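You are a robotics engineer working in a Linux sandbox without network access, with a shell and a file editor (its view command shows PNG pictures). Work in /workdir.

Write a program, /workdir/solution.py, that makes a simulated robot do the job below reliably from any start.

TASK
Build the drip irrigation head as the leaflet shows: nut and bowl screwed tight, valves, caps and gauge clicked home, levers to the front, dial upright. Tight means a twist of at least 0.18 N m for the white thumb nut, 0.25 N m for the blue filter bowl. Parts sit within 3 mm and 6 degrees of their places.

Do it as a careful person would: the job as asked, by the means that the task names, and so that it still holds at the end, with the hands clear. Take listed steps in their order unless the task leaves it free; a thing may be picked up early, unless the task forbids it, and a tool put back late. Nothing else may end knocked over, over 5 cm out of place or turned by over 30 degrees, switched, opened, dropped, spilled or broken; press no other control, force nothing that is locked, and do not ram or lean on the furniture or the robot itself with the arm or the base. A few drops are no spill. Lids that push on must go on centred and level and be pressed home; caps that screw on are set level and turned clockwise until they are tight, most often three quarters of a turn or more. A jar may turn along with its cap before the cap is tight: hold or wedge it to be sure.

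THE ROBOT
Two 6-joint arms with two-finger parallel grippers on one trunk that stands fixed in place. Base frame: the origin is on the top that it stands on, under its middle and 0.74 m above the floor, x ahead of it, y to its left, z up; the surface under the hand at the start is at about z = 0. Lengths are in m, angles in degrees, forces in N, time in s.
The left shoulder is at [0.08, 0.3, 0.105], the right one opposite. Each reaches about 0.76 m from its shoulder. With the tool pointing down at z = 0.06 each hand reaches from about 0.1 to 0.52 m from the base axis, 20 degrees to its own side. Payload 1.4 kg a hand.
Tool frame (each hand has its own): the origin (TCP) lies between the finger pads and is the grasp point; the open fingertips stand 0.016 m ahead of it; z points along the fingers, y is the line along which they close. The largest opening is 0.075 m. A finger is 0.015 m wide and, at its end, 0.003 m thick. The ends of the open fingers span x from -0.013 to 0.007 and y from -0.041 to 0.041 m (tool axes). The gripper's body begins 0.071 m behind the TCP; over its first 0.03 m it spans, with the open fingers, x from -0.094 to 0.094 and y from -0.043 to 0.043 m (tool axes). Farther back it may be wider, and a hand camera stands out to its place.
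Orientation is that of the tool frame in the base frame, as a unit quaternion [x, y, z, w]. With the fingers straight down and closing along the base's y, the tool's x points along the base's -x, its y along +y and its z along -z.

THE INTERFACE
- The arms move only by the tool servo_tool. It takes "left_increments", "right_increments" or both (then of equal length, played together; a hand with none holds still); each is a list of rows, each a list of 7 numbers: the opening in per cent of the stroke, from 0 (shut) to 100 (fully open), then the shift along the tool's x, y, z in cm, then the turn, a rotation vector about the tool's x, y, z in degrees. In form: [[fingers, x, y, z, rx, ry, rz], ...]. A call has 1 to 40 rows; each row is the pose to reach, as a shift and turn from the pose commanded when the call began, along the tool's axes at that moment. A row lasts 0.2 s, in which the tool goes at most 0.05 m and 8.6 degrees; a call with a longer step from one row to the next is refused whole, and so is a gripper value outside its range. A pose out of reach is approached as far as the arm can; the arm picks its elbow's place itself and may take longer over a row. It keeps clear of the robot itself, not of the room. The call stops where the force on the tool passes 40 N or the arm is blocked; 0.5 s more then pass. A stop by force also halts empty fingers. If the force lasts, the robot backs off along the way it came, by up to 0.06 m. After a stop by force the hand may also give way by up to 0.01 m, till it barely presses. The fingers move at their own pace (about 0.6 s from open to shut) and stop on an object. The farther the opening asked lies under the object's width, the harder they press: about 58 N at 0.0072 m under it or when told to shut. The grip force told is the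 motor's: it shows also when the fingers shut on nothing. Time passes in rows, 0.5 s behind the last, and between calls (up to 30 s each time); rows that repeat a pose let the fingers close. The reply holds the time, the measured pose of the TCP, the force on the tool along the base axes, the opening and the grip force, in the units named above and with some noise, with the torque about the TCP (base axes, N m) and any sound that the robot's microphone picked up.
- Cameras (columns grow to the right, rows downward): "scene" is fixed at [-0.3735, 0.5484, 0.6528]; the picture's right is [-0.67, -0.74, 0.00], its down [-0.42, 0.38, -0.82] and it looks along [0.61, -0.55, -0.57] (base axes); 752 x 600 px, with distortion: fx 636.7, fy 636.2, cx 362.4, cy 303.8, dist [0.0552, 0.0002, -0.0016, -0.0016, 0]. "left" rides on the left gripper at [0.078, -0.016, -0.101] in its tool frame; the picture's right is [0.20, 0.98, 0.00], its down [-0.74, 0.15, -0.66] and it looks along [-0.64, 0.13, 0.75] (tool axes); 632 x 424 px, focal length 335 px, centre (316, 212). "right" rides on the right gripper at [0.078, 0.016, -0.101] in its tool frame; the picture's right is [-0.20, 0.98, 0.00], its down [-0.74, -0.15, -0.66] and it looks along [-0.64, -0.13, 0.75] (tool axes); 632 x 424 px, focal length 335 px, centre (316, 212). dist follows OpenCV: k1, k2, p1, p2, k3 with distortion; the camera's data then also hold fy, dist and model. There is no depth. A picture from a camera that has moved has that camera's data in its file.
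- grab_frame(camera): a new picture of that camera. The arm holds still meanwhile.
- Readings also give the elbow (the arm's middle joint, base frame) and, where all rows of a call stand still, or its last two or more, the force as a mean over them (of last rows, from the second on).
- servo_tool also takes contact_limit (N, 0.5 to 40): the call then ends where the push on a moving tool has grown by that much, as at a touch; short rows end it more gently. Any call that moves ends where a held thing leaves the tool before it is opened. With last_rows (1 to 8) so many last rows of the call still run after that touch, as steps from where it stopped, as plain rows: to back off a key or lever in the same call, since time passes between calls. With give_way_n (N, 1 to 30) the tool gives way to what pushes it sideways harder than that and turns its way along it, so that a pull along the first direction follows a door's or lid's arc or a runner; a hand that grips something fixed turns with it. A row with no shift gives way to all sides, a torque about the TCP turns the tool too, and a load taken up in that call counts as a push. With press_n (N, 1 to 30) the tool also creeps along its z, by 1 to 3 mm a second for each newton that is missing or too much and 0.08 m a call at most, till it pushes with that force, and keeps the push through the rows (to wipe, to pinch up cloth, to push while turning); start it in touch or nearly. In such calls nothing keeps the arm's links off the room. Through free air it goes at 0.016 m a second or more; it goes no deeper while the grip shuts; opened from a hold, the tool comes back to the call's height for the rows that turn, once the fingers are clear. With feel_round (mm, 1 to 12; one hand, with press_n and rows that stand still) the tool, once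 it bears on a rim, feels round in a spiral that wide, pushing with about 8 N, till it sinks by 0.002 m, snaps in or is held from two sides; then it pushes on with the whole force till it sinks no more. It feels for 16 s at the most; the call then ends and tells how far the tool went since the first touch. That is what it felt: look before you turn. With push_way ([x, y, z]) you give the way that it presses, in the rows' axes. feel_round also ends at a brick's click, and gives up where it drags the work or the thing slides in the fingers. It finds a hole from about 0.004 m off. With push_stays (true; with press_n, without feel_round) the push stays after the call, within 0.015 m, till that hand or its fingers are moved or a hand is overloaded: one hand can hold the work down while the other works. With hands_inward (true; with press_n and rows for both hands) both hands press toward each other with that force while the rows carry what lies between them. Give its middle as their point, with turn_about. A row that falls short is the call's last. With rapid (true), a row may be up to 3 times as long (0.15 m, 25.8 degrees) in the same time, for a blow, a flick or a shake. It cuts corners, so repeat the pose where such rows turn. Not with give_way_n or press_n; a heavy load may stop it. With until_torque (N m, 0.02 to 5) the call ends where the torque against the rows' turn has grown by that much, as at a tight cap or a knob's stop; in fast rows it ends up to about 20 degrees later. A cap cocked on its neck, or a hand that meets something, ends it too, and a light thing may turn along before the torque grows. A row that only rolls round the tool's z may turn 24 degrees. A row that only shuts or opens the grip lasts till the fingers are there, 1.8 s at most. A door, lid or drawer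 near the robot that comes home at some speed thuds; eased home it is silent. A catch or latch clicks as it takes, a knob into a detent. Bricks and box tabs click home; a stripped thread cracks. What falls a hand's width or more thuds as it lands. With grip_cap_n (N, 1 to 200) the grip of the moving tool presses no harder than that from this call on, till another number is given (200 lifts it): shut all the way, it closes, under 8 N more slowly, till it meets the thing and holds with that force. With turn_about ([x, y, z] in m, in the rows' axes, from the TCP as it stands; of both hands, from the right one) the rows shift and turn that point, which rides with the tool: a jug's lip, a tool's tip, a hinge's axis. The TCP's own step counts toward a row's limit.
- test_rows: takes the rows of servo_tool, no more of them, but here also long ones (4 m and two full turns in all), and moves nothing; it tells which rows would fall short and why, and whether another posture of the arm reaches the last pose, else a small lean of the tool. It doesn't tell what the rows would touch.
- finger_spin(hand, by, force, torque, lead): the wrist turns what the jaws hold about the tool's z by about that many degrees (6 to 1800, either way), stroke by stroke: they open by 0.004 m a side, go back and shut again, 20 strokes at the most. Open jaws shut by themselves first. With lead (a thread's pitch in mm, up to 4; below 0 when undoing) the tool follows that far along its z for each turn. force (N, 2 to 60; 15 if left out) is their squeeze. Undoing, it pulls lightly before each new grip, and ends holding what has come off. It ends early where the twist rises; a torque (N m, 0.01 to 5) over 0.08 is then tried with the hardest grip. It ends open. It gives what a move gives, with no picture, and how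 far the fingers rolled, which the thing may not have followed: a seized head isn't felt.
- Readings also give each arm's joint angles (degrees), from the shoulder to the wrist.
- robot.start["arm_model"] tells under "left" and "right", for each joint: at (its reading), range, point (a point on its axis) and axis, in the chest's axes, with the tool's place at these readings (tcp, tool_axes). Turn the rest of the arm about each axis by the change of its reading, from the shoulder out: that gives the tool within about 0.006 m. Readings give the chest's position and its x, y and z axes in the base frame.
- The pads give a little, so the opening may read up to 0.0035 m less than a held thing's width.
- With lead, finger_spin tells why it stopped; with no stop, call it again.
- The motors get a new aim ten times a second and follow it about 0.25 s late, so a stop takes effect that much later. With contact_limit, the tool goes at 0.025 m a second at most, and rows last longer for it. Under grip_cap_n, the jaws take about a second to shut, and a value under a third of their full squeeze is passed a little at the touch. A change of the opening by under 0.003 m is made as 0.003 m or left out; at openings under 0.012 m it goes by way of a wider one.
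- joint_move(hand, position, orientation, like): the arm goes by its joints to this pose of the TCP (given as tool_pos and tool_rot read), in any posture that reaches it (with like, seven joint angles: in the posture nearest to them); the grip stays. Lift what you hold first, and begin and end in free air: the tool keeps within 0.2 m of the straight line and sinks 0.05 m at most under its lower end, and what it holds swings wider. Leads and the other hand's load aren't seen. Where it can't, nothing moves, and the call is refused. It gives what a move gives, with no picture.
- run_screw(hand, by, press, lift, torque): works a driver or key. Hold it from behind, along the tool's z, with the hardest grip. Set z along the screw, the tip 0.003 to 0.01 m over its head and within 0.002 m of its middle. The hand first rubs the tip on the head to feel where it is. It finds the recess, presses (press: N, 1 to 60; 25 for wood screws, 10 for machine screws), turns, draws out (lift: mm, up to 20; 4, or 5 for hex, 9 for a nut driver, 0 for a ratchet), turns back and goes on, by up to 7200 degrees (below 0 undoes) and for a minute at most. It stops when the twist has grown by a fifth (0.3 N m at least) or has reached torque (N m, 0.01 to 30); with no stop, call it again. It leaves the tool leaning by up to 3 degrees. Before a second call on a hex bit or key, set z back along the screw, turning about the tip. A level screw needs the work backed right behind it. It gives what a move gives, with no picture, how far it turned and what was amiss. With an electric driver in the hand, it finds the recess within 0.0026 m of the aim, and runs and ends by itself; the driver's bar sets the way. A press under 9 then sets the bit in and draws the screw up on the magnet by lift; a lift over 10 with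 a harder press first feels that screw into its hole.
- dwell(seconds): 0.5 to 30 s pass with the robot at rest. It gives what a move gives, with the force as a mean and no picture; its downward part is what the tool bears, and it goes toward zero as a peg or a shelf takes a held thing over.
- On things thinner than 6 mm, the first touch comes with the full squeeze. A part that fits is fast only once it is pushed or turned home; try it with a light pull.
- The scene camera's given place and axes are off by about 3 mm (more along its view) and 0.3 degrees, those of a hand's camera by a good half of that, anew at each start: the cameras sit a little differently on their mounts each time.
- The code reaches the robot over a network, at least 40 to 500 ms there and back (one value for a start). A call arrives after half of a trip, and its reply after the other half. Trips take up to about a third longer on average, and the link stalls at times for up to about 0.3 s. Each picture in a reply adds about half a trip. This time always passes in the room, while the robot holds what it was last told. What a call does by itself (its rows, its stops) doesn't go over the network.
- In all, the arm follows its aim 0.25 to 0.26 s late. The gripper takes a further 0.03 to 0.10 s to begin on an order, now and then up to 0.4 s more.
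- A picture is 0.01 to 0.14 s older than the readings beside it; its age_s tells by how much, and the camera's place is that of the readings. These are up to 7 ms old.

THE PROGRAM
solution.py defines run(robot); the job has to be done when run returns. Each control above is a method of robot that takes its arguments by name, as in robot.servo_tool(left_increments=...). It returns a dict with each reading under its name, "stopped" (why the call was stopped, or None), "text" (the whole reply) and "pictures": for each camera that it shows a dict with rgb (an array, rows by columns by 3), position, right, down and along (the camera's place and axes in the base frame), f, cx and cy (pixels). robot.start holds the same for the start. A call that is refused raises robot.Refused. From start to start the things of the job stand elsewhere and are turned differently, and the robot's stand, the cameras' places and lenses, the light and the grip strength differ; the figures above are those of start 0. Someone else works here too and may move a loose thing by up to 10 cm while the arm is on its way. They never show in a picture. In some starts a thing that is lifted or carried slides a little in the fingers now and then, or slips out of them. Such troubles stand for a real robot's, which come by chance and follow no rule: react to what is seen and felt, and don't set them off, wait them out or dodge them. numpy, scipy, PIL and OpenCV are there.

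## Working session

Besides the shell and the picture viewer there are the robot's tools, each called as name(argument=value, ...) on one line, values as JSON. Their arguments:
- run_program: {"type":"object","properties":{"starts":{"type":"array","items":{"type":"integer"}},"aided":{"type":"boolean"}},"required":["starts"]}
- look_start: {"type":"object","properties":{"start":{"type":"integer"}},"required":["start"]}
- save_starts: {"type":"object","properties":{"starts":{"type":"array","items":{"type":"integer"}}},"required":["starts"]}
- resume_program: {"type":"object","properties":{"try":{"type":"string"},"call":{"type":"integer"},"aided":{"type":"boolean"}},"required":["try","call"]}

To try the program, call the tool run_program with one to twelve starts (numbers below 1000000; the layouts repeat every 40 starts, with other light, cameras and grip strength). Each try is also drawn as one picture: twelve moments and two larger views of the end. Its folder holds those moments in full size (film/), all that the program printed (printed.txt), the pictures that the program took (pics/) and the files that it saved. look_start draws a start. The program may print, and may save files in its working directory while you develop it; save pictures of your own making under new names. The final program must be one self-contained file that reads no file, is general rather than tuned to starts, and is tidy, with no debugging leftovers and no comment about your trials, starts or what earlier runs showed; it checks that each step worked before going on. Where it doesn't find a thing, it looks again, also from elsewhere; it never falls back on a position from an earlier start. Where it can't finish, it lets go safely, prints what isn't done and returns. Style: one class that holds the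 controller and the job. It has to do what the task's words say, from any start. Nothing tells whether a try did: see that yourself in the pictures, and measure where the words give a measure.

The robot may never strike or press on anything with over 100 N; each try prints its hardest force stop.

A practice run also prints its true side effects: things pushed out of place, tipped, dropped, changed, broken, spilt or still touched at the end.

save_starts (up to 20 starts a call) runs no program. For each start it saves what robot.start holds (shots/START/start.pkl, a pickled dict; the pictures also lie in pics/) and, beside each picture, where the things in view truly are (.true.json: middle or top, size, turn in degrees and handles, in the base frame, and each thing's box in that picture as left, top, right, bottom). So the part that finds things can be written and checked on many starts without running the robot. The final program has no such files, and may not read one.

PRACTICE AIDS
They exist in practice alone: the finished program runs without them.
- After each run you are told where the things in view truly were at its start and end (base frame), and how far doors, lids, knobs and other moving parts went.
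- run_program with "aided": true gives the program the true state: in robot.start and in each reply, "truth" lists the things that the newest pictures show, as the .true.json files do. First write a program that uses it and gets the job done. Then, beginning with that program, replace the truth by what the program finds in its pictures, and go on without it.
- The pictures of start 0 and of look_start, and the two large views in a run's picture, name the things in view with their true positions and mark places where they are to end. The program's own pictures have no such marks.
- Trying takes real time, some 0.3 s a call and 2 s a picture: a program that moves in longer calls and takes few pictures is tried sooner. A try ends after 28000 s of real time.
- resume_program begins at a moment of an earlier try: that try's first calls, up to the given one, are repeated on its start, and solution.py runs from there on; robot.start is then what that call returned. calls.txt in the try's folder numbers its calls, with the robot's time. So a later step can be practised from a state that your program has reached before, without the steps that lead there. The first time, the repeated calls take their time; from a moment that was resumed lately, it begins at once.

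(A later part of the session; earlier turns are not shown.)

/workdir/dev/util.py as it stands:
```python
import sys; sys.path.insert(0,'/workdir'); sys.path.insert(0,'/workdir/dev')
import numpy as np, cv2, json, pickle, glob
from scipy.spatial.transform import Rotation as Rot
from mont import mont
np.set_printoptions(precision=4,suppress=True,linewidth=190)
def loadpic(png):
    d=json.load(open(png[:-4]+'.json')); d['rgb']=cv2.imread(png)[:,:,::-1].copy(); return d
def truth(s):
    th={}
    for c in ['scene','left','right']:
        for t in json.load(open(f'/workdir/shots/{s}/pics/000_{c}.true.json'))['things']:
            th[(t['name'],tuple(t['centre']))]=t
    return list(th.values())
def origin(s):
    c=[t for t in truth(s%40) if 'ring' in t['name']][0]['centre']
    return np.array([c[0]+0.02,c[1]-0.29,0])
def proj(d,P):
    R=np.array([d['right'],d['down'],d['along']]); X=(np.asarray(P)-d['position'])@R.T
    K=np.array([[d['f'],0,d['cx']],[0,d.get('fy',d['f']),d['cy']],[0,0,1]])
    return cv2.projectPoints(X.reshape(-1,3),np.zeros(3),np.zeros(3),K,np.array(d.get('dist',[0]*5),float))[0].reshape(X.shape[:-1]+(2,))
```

```bash
cd /workdir && nproc && ls shots | tr '\n' ' ' && cat dev/lib.py | head -30 && cat src/60_do*
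```

```text
2
0 1 10 11 12 13 14 15 16 17 18 19 2 20 21 22 23 24 25 26 27 28 29 3 30 304 31 310 317 32 33 34 35 36 37 38 39 4 5 6 7 8 9 import sys,glob,os
sys.path.insert(0,'/workdir/dev')
from util import *
_src=''.join(open(_f).read() for _f in sorted(glob.glob('/workdir/src/[0-8]*.py')))
_all='/tmp/all_%d.py'%(hash(_src)%7 if 0 else 0); open(_all,'w').write(_src)
exec(compile(_src,_all,'exec'))
def draw(view,edges,match=None,scale=2,img=None,col=None):
    im=img if img is not None else cv2.resize(np.clip(view.image*1.15,0,255).astype(np.uint8)[:,:,::-1],None,fx=scale,fy=scale,interpolation=cv2.INTER_CUBIC)
    px=(project(view,edges.points)+0.5)*scale-0.5
    for k,p in enumerate(px):
        c=col or ((0,255,0) if match is None or match[k]>0.4 else (0,0,255))
        cv2.circle(im,(int(round(p[0]*16)),int(round(p[1]*16))),12,c,-1,cv2.LINE_AA,4)
    return im
def runlog(run):
    """yields (kind, kw, reply, png files) """
    L=pickle.load(open(run+'/log.pkl','rb'))
    return L
def runpics(run):
    """list of (png, camera, last readings, index in log)"""
    L=runlog(run); files=sorted(glob.glob(run+'/pics/*.png'),key=lambda f:int(os.path.basename(f).split('_')[0]))
    files=[f for f in files if not os.path.basename(f).startswith('000_')]
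    out=[];k=0;last=None
    for i,(n,kw,r) in enumerate(L):
        if 't' in r: last=r
        if n=='grab_frame':
            if k<len(files): out.append((files[k],kw['camera'],last,i))
            k+=1
    return out,L

    # ------------------------------------------------------------ taking hold and letting go

    def choose_part(self, seat):
        """The part that is on its way to the seat already, or else the one that is easiest to get there.

        One that has gone missing is looked for first, on the seat too if it was lost there.
        """
        def candidates():
            return [part for part in self.loose_parts(seat.kind) if part.quality > 0.9]

        missing, seat.part = seat.part, None
        if self.knows(missing) and missing.kind is seat.kind:
            return missing
        if missing is not None and self.last_seen is not None:
            if length((self.last_seen - seat.pose[:3, 3])[:2]) < 0.06:
                self.take_stock(self.look_at(self.busy, apply(seat.loose.pose, seat.kind.middle)))
            self.search(self.all_found, self.last_seen, 4)
        if not self.search(candidates, self.last_seen):
            raise Trouble("no %s is to be seen" % seat.kind.name)
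        return min(candidates(), key=lambda part: (not self.on_seat(part, seat), self.plan(part, seat).cost))

    def bears_out(self, view, part):
        """Whether the view shows the part well at the place that it is thought to be."""
        kind, part.quality = part.kind, min(part.quality, 1.0)
        self.take_stock(view, part.pose[:3, 3])
        if part.kind is not kind or not self.knows(part):
            self.forget(part)
            raise Trouble("the %s is not where it was seen" % kind.name)
        return part.quality > 1.0

    def reach_for(self, part, seat):
        """Brings a hand over the part for a close look, and returns the plan that holds after it.

        A part that this look doesn't show well is looked at from above as well.
        """
        plan, asked, seen_from_above = self.plan(part, seat), False, False
        for _ in range(5):
            if not np.isfinite(plan.cost):
                self.forget(part)
                raise Trouble("the %s cannot be gripped where it lies" % seat.kind.name)
            arm, tool = plan.arm, part.pose @ plan.grasp
            self.take_over(arm)
            self.trying = tool
            self.travel(arm, self.leaning(arm, self.drawn_back(arm, tool), PADS), opening_for(part.kind, plan.grasp))
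            if not self.bears_out(self.look(arm), part) and not seen_from_above:
                seen_from_above = self.bears_out(self.look_at(arm, apply(part.pose, part.kind.middle)), part)
                if not seen_from_above:
                    self.forget(part)
                    raise Trouble("the %s does not show clearly" % seat.kind.name)
                plan = self.plan(part, seat)
                continue
            print("  seen %s q %.1f turn_known %s" % (part.kind.name, part.quality, part.turn_known), self.versus(part.kind, part.pose))  # dev
            if part.kind.turns and part.pose[2, 2] > 0.9 and not (part.turn_known or asked):
                self.search(lambda: part.turn_known, part.pose[:3, 3], 4)
                asked = True
            plan = self.plan(part, seat, settled=True)
            change = twist_between(self.drawn_back(arm, part.pose @ plan.grasp), self.tool_of(arm))
            print("  plan %s %.1f lean %.0f change" % (plan.arm.name, plan.cost, angle_between((part.pose @ plan.grasp)[:3, 2], -Z) / DEG), change / UNITS)  # dev
            in_place = length(change[:3]) < 0.02 and length(change[3:]) < 40 * DEG
            if np.isfinite(plan.cost) and plan.arm is arm and in_place:
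                return plan
        raise Trouble("the %s does not stay in view" % seat.kind.name)

    def come_down(self, arm, tool, place, clearance, deeper):
        """Brings the pads to the place from straight above."""
        self.approach(arm, tool, PADS, clearance, 1.0 * MM)
        free = arm.push
        for _ in range(3):
            self.sink(arm, PADS, place - deeper * Z, touching=False)
            height = apply(self.tool_of(arm), PADS)[2] - place[2]
            if height < 0.002 or arm.push > free + 6:
                break
        print("  at grasp", twist_between(tool, self.tool_of(arm)) / UNITS, arm.push - free)  # dev
        if height > 0.004:
            raise Trouble("the fingers stand on something")
        self.trim(arm, PADS, place, 1.5 * MM)

    def slip_in(self, arm, tool):
        """Brings the fingers to that pose along their own line, going on wherever the robot's guard stops them."""
        for back, within in ((0.024, 0.003), (0, 0.002)):
            goal = tool @ pose(-back * Z)
            for _ in range(3):
                with suppress(Trouble):
                    self.glide(arm, goal, pace=0.25, touching=True)
                miss = np.abs(apply(inverse(goal) @ self.tool_of(arm), PADS) - PADS)
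                print("  slip in", back, twist_between(goal, self.tool_of(arm)) / UNITS, miss / MM, arm.force, self.guard_room_at(arm, goal[None]) / MM)  # dev
                if miss[1] < within and miss.max() < 2 * within:
                    break
        if miss.max() > 0.005:
            raise Trouble("the fingers do not get round the part")

    def pick_up(self, part, plan):
        """Grips the part as planned and lifts it."""
        arm, kind, tool = plan.arm, part.kind, part.pose @ plan.grasp
        arm.opening, self.trying = opening_for(kind, plan.grasp), tool
        place, slanted = apply(tool, PADS), abs(tool[2, 1]) > SLANT
        if kind is RING:
            place -= 0.004 * Z * (not self.on_stand(part))
            self.come_down(arm, tool, place, 0.01, 0.002)
        elif slanted or self.guard_room_at(arm, shifted(tool, np.outer([0, 0.02], Z))).min() < GUARD_ROOM + 0.004:
            self.slip_in(arm, tool @ pose(-0.003 * slanted * Z))
        else:
            self.come_down(arm, tool, place, 0.018, 0)
        self.squeeze(arm, span_of(kind, plan.grasp), kind.squeeze, kind.name)
        tool = self.tool_of(arm)
        if kind is RING and part.pose[2, 2] > 0.99:
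            tool = shifted(tool, (place - apply(tool, PADS))[2] * Z)
        self.forget(part)
        part.grasp = part.gripped = centred(kind, inverse(tool) @ part.pose)
        part.gap, part.plan, part.troubles, arm.load = arm.gap, plan, 0, part
        self.glide(arm, self.lifted(arm, tool, plan.rise * Z))
        if abs(arm.gap - part.gap) > 0.003:
            self.glide(arm, tool, touching=True)
            self.let_go(arm, part.pose)
            raise Trouble("the %s slid through the fingers" % kind.name)
        if kind.lever:
            self.check_load(arm, lever_shows=True)

    def squeeze(self, arm, span, force, name):
        self.set_fingers(arm, 0, rows=5, grip_cap_n=force)
        if not max(span - 0.005, span / 3) < arm.gap < span + 0.003:
            raise Trouble("the fingers did not close on the %s (gap %.0f mm)" % (name, arm.gap / MM))

    def check_load(self, arm, lever_shows=False):
        """Looks how the load sits in the fingers: as it was gripped, unless it has clearly slid.

        A valve's turn is read only where its lever shows, which it doesn't before the socket of its colour.
        """
        view, load = self.look(arm), arm.load
        tool, others = self.tool_of(arm), self.surroundings(view)
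        loosened = arm.gap < load.gap - 0.004 and load.kind is not RING

        def fitted(pitch, shift, swing, search, sunk=0, spin=0):
            guess = tool @ motion(PADS, np.r_[0, 0, 0, pitch * DEG * Y]) @ load.gripped
            guess = guess @ pose(-sunk * MM * Z, about(2, spin * DEG))
            doubt = spread_at(spread([shift * MM, 0.5 * MM, shift * MM], np.array([0.5, swing, 0.5]) * DEG),
                              tool @ pose(PADS), guess[:3, 3])
            doubt[3:, 3:] += np.outer(guess[:3, 2], guess[:3, 2]) * (4 * DEG * lever_shows) ** 2
            return fit_model(view, in_shadow(load.kind.shape), guess, doubt, others, search)

        fit = best_fit(fitted(0, 0.8, 1.2, 0, spin=spin) for spin in ((0, -7, 7) if lever_shows else (0,)))
        slid = fitted(0, 4, 2, 28)
        score = max(fit.score, slid.score)
        if score < 0.5:
            far = [fitted(pitch, 4, 5, 20) for pitch in (-10, 10, -22, 22)]
            far += [fitted(0, 4, 2, 20, sunk) for sunk in (14, 24) if load.kind.height > 0.06]
            far += [fitted(pitch, 4, 8, 24, spin=spin) for pitch in (-36, 36, -54, 54, -72, 72) if score < 0.3
                    for spin in ((0, -40, 40) if load.kind.lever else (0,))]
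            swung = max(far, key=lambda fit: fit.score * (fit.count > 25))
            slid = swung if swung.score > score + 0.15 else slid
        print("  load %.2f %.1f" % (fit.score, fit.surprise), twist_between(load.gripped, inverse(tool) @ fit.pose) / UNITS, "slid %.2f" % slid.score, twist_between(load.gripped, inverse(tool) @ slid.pose) / UNITS, self.versus(load.kind, fit.pose))  # dev
        pixels = project(view, np.array([apply(one.pose, load.kind.middle) for one in (fit, slid)]))
        plain_to_see = length(pixels[1] - pixels[0]) > 4
        if slid.score > max(fit.score + (0.1 if plain_to_see or load.troubles else 0.3), 0.35):
            fit, load.gripped = slid, inverse(tool) @ slid.pose
            if lever_shows:
                fit = best_fit(fitted(0, 0.8, 1.2, 0, spin=spin) for spin in range(-24, 25, 8))
        if fit.score > 0.3:
            turned = read_turn(view, load.kind, fit.pose)
            if turned is not None and load.kind is HEAD and load.turn_known and turned[:3, 0] @ fit.pose[:3, 0] > 0.97:
                turned = turned_like(turned, fit.pose, 0.5)
            load.grasp = inverse(tool) @ (fit.pose if turned is None else turned)
            load.turn_known |= turned is not None
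            load.gripped = turned_like(load.gripped, load.grasp)
        if loosened:
            load.gap, load.troubles = arm.gap, load.troubles + 1
            raise Trouble("the %s has slid and hangs by its end" % load.kind.name)

    def let_go(self, arm, target):
        """Leaves the load at the target, and draws the hand back to where it has it in view."""
        self.relax(arm)
        part, arm.load = arm.load, None
        part.pose, part.quality = target, 1.0
        self.parts.append(part)
        opening = 0.013 if part.kind is RING else opening_for(part.kind, inverse(part.grasp)) - 0.002
        self.set_fingers(arm, opening, rows=3)
        self.draw_back(arm)

    def draw_back(self, arm):
        tool = self.tool_of(arm)
        above = self.lifted(arm, tool, 0.02 * Z)
        path = self.line_to(arm, above, PADS) + self.line_to(arm, self.drawn_back(arm, tool), PADS, above)
        self.follow(arm, path, 0.4, 2, touching=True)

    # ------------------------------------------------------------ bringing a part to a place

    def holding_at(self, arm, target, height=None):
        """The tool's pose with the load at the target, or with its foot at that height over it."""
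        return shifted(target, 0 if height is None else (height - target[2, 3]) * Z) @ inverse(arm.load.grasp)

    def foot_of(self, arm):
        return (self.tool_of(arm) @ arm.load.grasp)[:3, 3]

    def carry(self, arm):
        """Carries the load over the best place for it, and returns the place and the pose to rest at."""
        place, target = self.choose_place(arm, False)
        for _ in range(3):
            self.trying = self.holding_at(arm, target)
            self.places_used += [place] * all(place is not used for used in self.places_used)
            height = 0.158 if place.final and place.kind is RING else target[2, 3] + place.rise + 0.006
            self.travel(arm, self.leaning(arm, self.holding_at(arm, target, height), arm.load.grasp[:3, 3]))
            self.check_load(arm)
            before, (place, target) = target, self.choose_place(arm, True)
            turned = angle_between(self.trying[:3, 0], self.holding_at(arm, target)[:3, 0])
            if length(target[:3, 3] - before[:3, 3]) < 0.002 and turned < 20 * DEG:
                return place, target
        raise Trouble("the %s does not sit still in the fingers" % arm.load.kind.name)

    def pass_rim(self, arm, target, rim, bottom, narrow):
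        """Lowers the load's foot past a rim; where it stands on the rim, it lifts it and tries round about."""
        entry, depth = max(rim - 0.004, bottom), max(rim - 0.014, bottom - 0.002 * narrow)
        for offset in SEEK:
            aim = shifted(target, offset)
            self.approach(arm, self.holding_at(arm, aim, entry), arm.load.grasp[:3, 3], rim + 0.004 - entry,
                          (0.6 if narrow else 1.5) * MM)
            if narrow or offset.any():
                self.check_load(arm)
                self.trim(arm, arm.load.grasp[:3, 3], aim[:3, 3], 0.4 * MM)
            foot, goal = arm.load.grasp[:3, 3], self.holding_at(arm, aim, entry)
            print("  over rim %.0f" % (rim / MM), twist_between(target, self.tool_of(arm) @ arm.load.grasp) / UNITS)  # dev
            free, flex = arm.push, FLEX * min(1, angle_between(goal[:3, 2], -Z) / (25 * DEG)) ** 2
            self.sink(arm, foot, apply(goal, foot), self.line_to(arm, self.holding_at(arm, aim, depth), foot, goal))
            rest = arm.aim
            for force in (0, 3, 8) if narrow else (0, 3):
                if force:
                    self.press(arm, rest, foot, force)
                print("  sunk", force, twist_between(target, self.tool_of(arm) @ arm.load.grasp) / UNITS, arm.push - free, self.versus(arm.load.kind, target))  # dev
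                height = self.foot_of(arm)[2] + flex * max(arm.push - free, 0)
< truncated lines 259-272 >
...t place.rims:
            self.approach(arm, self.holding_at(arm, target), foot, 0.008, 1.5 * MM)
            self.sink(arm, foot, target[:3, 3] - 0.003 * Z)
        for press in (0.002, 0.006, 0.012):
            print("  down", twist_between(target, self.tool_of(arm) @ arm.load.grasp) / UNITS, arm.push, self.versus(arm.load.kind, target))  # dev
            if self.foot_of(arm)[2] < height + (0.0015 if place.rims else 0.0028):
                return
            self.glide(arm, self.holding_at(arm, target, height - press), foot, touching=True)
        allowed = 0.004 if place.rims or place.final else 0.011 * (1 + arm.load.troubles)
        if self.foot_of(arm)[2] > height + allowed:
            raise Trouble("the %s does not come down to its place" % arm.load.kind.name)

    def push_home(self, arm):
        """Pushes the load down, ever harder, until it clicks."""
        rest = arm.aim
        for force in range(8, 45, 4):
            if self.snaps or self.press(arm, rest, arm.load.grasp[:3, 3], force)["stopped"]:
                break
        print("  pushed", force, arm.force, self.foot_of(arm) / MM, self.versus(arm.load.kind, self.tool_of(arm) @ arm.load.grasp))  # dev
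        self.drive(arm, [rest], 0.25)
        if not self.snaps:
            raise Trouble("the %s did not click home" % arm.load.kind.name)

    def press_ring(self, part, seat):
        """Presses down the ring where it hangs cocked on the neck.

        While its high side stands over the neck, both fingertips tip that side down and draw it off the neck's top.
        Once it is all round the neck, they take the neck between them and push the ring to the shoulder.
        """
        high = np.arctan2(-part.pose[1, 2], -part.pose[0, 2])
        steep = part.pose[2, 2] < np.cos(19 * DEG)
        gap, radius, across, depth = (0.03, 0.017, 0, 0.07) if steep else (0.053, 0, 90, 0.057)
        spot = make_place(RING, pose(seat.pose[:3, 3] * [1, 1, 0] + radius * heading(high) + depth * Z))
        spins, tilts = lattice(high + (across + np.array([0, 12, -12, 180, 192, 168])) * DEG,
                               np.arange(168, 193, 6) * DEG).T
        ways = pose(axes=about(2, spins) @ about(1, tilts)) @ pose(-TIPS)
        costs = np.array([self.grasp_costs(arm, part, spot, ways) + self.turn_away(arm, spot.pose @ ways, False)
                          + 2 * np.abs(np.sin(spins - high - across * DEG)) for arm in self.arms])
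        if not np.isfinite(costs.min()):
            raise Trouble("neither hand can press the ring down")
        side, best = np.unravel_index(costs.argmin(), costs.shape)
        arm, tool = self.arms[side], spot.pose @ ways[best]
        self.take_over(arm)
        self.trying = tool
        self.travel(arm, self.leaning(arm, shifted(tool, (0.155 - depth) * Z), TIPS), gap)
        self.look(arm)
        self.approach(arm, tool, TIPS, (0.088 if steep else 0.08) - depth, 0.8 * MM)
        drawn = shifted(tool, 0.01 * steep * heading(high))
        path = self.line_to(arm, tool, TIPS) + self.line_to(arm, drawn, TIPS, tool)
        self.follow(arm, path, 0.1, 2, touching=True)
        print("  ring pressed", arm.name, steep, twist_between(tool, self.tool_of(arm)) / UNITS, arm.force, self.versus(RING, seat.pose))  # dev
        if not steep and apply(self.tool_of(arm), TIPS)[2] > depth + 0.006:
            self.press(arm, arm.aim, TIPS, 6)
            print("  harder", twist_between(tool, self.tool_of(arm)) / UNITS, arm.force, self.versus(RING, seat.pose))  # dev
        self.relax(arm)

    # ------------------------------------------------------------ screwing

    def best_stroke(self, part, seat):
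        """The arm that can turn the part farthest at a time, and its tool poses along that stroke."""
        tilts = np.array([0, 8, -8, 16, -16, 24, -24]) * DEG
        grasps = pose(seat.thread.grip * Z, about(2, -SPINS)[:, None] @ about(1, np.pi - tilts)) @ pose(-PADS)
        place = make_place(part.kind, seat.loose.pose)
        place.rise, strokes = -0.005, []
        for arm in self.arms:
            costs = self.grasp_costs(arm, part, place, grasps)
            for first, tilt in np.argwhere(np.isfinite(costs)):
                spins = np.roll(np.arange(len(SPINS)), -first)
                spins = spins[:np.argmin(np.isfinite(costs[spins, tilt]))]
                merit = len(spins) - 0.25 * costs[spins, tilt].sum() - abs(tilts[tilt]) / (5 * DEG)
                if len(spins) > 3:
                    strokes.append((merit, arm, place.pose @ grasps[spins, tilt]))
        if not strokes:
            raise Trouble("neither hand can turn the %s" % part.kind.name)
        return max(strokes, key=lambda stroke: stroke[0])[1:]

    def withstands(self, arm, tool, axis, twist):
        """Turns the gripped part on in small steps, and tells whether it holds out against that twist."""
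        held = 0
        for angle in np.arange(3, 25, 3) * DEG:
            self.follow(arm, [self.angles_for(arm, motion(axis, np.r_[0, 0, -0.003, -angle * Z]) @ tool)], 0.3, 2, True)
            print("  firm %.0f" % (angle / DEG), arm.twist, twist_between(tool, self.tool_of(arm)) / UNITS)  # dev
            held += arm.twist > twist
            if held == 2 or arm.twist > 1.3 * twist:
                return True
        return False

    def screw_tight(self, part, seat):
        """Turns the part clockwise, stroke by stroke, until it takes clearly more twist than it has to hold."""
        kind, thread = part.kind, seat.thread
        arm, tools = self.best_stroke(part, seat)
        at = door = int(np.abs(self.angles_for(arm, tools)[:, 5]).argmin())
        travel, step = seat.loose.pose[2, 3] - seat.pose[2, 3], thread.pitch / len(SPINS)
        sunk = np.clip(seat.loose.pose[2, 3] - part.pose[2, 3], 0, travel)
        opening, self.trying = min(kind.width + 0.015, STROKE), tools[door]
        self.take_over(arm)
        self.travel(arm, self.leaning(arm, shifted(tools[door], (kind.height - thread.grip + 0.02) * Z), PADS), opening)
        self.look(arm)
        self.glide(arm, shifted(tools[door], -sunk * Z))
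        print("  stroke", arm.name, len(tools), door, "lean %.0f" % (angle_between(tools[0, :3, 2], -Z) / DEG))  # dev
        twists, firm, tight = [], False, False
        for _ in range(int((travel + 3 * thread.pitch) / step / (len(tools) - 1)) + 4):
            stroke = shifted(tools, -min(sunk, travel) * Z)
            self.follow(arm, self.angles_for(arm, stroke[at::-1]), hold=2)
            self.trim(arm, PADS, apply(stroke[0], PADS), 1.2 * MM)
            force = np.interp((sunk - travel) / thread.pitch, (1, 3), (30, 58)) if firm else 22
            self.squeeze(arm, kind.width, force, kind.name)
            running = np.clip(np.median(twists), 0.04, 0.14) if twists else 0.1
            tight = firm and self.withstands(arm, self.tool_of(arm), seat.pose[:3, 3], running + 1.5 * thread.twist)
            if not tight:
                pace = 1.0 if sunk + len(tools) * step < travel - 0.2 * thread.pitch else 0.55
                path = self.angles_for(arm, shifted(stroke[1 + 2 * firm:], -0.004 * Z))
                stopped = self.follow(arm, path, pace, 2, True, until_torque=0.16)["stopped"]
                twists.append(arm.twist)
            at = int(length(twist_between(self.tool_of(arm), stroke)[:, 3:]).argmin())
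            sunk += at * step
            part.pose = shifted(seat.loose.pose, -min(sunk, travel) * Z)
            print("  stroke at %d sunk %.1f" % (at, sunk / MM), arm.twist, twist_between(stroke[at], self.tool_of(arm)) / UNITS, self.versus(kind, seat.pose))  # dev
            arm.opening = opening
            self.relax(arm, 3)
            if tight:
                break
            firm = bool(stopped) or twists[-1] > running + 0.12 or sunk > travel + 0.7 * thread.pitch
        self.follow(arm, self.angles_for(arm, stroke[np.linspace(at, door, abs(at - door) + 1, dtype=int)]), hold=2)
        self.glide(arm, shifted(stroke[door], max(kind.height - thread.grip + 0.02, 0.05) * Z))
        if not tight:
            raise Trouble("the %s does not come tight" % kind.name)

    # ------------------------------------------------------------ the job

    def tick_off(self, part, seat):
        part.pose, part.fitted, seat.done = turned_like(seat.pose, part.pose), True, True

    def inspect_ring(self, arm, part, seat):
        """Looks how the ring lies round the neck, and ticks its seat off if it is down on the shoulder."""
        tool = self.tool_of(arm)
        self.glide(arm, shifted(tool, (0.17 - tool[2, 3]) * Z), touching=True)
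        for _ in range(3):
            view = self.look_at(arm, seat.pose[:3, 3] + 0.01 * Z)
            others = self.surroundings(view, but=part)
            doubt = spread([0.7 * MM] * 3, [DEG] * 3)
            down = fit_model(view, RING.shape, shifted(seat.pose, MM * Z), doubt, others, 0, (3, 2, 2))
            fit = find_ring(view, [*(self.bench @ RING_ON_NECK), shifted(seat.pose, 0.02 * Z)], others)
            print("  ring %.2f %.2f n %d tilt %.0f high %.0f z %.1f" % (down.score, fit.score, fit.count, np.arccos(fit.pose[2, 2]) / DEG, np.arctan2(-fit.pose[1, 2], -fit.pose[0, 2]) / DEG, fit.pose[2, 3] / MM), self.versus(RING, seat.pose))  # dev
            if down.score > max(fit.score - 0.17, 0.5):
                return self.tick_off(part, seat)
            if fit.score > 0.55:
                part.pose = fit.pose
                return None
        self.forget(part)
        raise Trouble("the ring is not on the neck")

    def inspect(self, view, part, seat):
        """Ticks the seat off if the view shows the part sitting there."""
        kind = part.kind
        doubt = spread(np.array([0.5, 0.5, 3]) * MM, np.array([2, 2, 0.01]) * DEG)
        others = self.surroundings(view, but=part)
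        fit = best_fit(fit_model(view, kind.shape, shifted(seat.pose, rise * Z), doubt, others)
                       for rise in (0, 0.004, 0.008))
        miss = twist_between(seat.pose, fit.pose)
        print("  inspect %s score %.2f n %d" % (kind.name, fit.score, fit.count), miss / UNITS, self.versus(kind, seat.pose))  # dev
        if fit.score < 0.35 or length(miss[:3]) > 0.003:
            part.pose = part.pose if fit.score < 0.35 else fit.pose
            self.take_stock(view, seat.pose[:3, 3])
            raise Trouble("the %s does not sit right" % kind.name)
        self.tick_off(part, seat)

    def advance(self, seat):
        """Takes a part one move nearer to being fitted at the seat."""
        if self.busy.load is None:
            part = seat.part = self.choose_part(seat)
            away = length((part.pose - seat.pose)[:2, 3])
            set_on = away < 0.004 and self.on_seat(part, seat) and part.pose[2, 3] < seat.loose.pose[2, 3] + 0.003
            if set_on and seat.thread:
                self.screw_tight(part, seat)
                return self.inspect(self.look(self.busy), part, seat)
            if set_on and part.kind is PACK:
                return self.inspect(self.look_at(self.busy, seat.pose[:3, 3]), part, seat)
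            if part.kind is RING and away < 0.01:
                self.press_ring(part, seat)
                return self.inspect_ring(self.busy, part, seat)
            self.pick_up(part, self.reach_for(part, seat))
        arm, part = self.busy, self.busy.load
        if not self.deliver(arm).final or seat.thread:
            return
        if seat.final.pushed:
            self.tick_off(part, seat)
        elif part.kind is RING:
            self.inspect_ring(arm, part, seat)
        else:
            self.inspect(self.look(arm), part, seat)

    def deliver(self, arm):
        """Brings the load to its next place, and returns that place."""
        place, target = self.carry(arm)
        print("  to", "final" if place.final else "spare", target[:3, 3] / MM, "lean %.0f" % (angle_between(self.holding_at(arm, target)[:3, 2], -Z) / DEG))  # dev
        self.snaps = 0
        try:
            self.set_down(arm, place, target)
        except Trouble:
            if arm.load is not None and place.rims:
                clear = self.holding_at(arm, target, target[2, 3] + place.rise)
                self.glide(arm, clear, arm.load.grasp[:3, 3], touching=True)
            raise
        self.let_go(arm, target)
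        return place

    def back_off(self):
        """After a trouble, lifts the hand clear and notes its pose as one to avoid."""
        arm = self.busy
        self.fallen = next((seat.kind for seat in self.seats if not seat.done), None)
        if self.trying is not None:
            self.failed.append(self.trying)
        self.trying = None
        if arm.load is not None:
            arm.load.troubles += 1
            if arm.load.troubles > 1:
                self.send_aside(arm.load)
        elif arm.opening < 0.001:
            self.set_fingers(arm, max(arm.gap + 0.012, 0.02))
        if self.tool_of(arm)[2, 3] < 0.22:
            self.draw_back(arm)

    def persist(self, step, done, troubles):
        """Repeats the step until done() holds, backing off after each trouble; tells whether it came to that."""
        action = step
        for _ in range(2 * troubles + 12):
            try:
                if action is step and (done() or troubles <= 0):
                    break
                action()
                action = step
            except Trouble as trouble:
                print("Trouble: %s." % trouble)
                troubles -= action is step
                action = self.back_off if action is step else step
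        return done()

    def fill(self, seat):
        self.failed, self.places_used, self.last_seen, self.fallen = [], [], None, None
        if not self.persist(lambda: self.advance(seat), lambda: seat.done, 16):
            raise Trouble("the %s could not be fitted" % seat.kind.name)

    def prepare(self):
        self.find_bench()
        self.make_seats()
        for arm in self.arms:
            self.find_errors(arm)
        self.search(self.all_found)

    def clear_away(self):
        """Puts down what a hand still holds, and parks both arms."""
        def step():
            arm = self.busy
            if arm.load is not None:
                self.send_aside(arm.load)
                self.deliver(arm)
            self.take_over(self.other(arm))
            self.take_over(arm)

        def parked():
            return all(arm.load is None and np.abs(arm.q - parked_posture(arm)).max() <= 5 * DEG for arm in self.arms)

        self.persist(step, parked, 4)

    def build(self):
        try:
            self.prepare()
            for seat in self.seats:
                self.fill(seat)
        except Trouble as trouble:
            print("Stopped: %s." % trouble)
        self.clear_away()
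        left = [seat.kind.name for seat in self.seats if not seat.done] if self.seats else ["all parts"]
        print("Not fitted: %s." % ", ".join(left) if left else "The head is built.")
```

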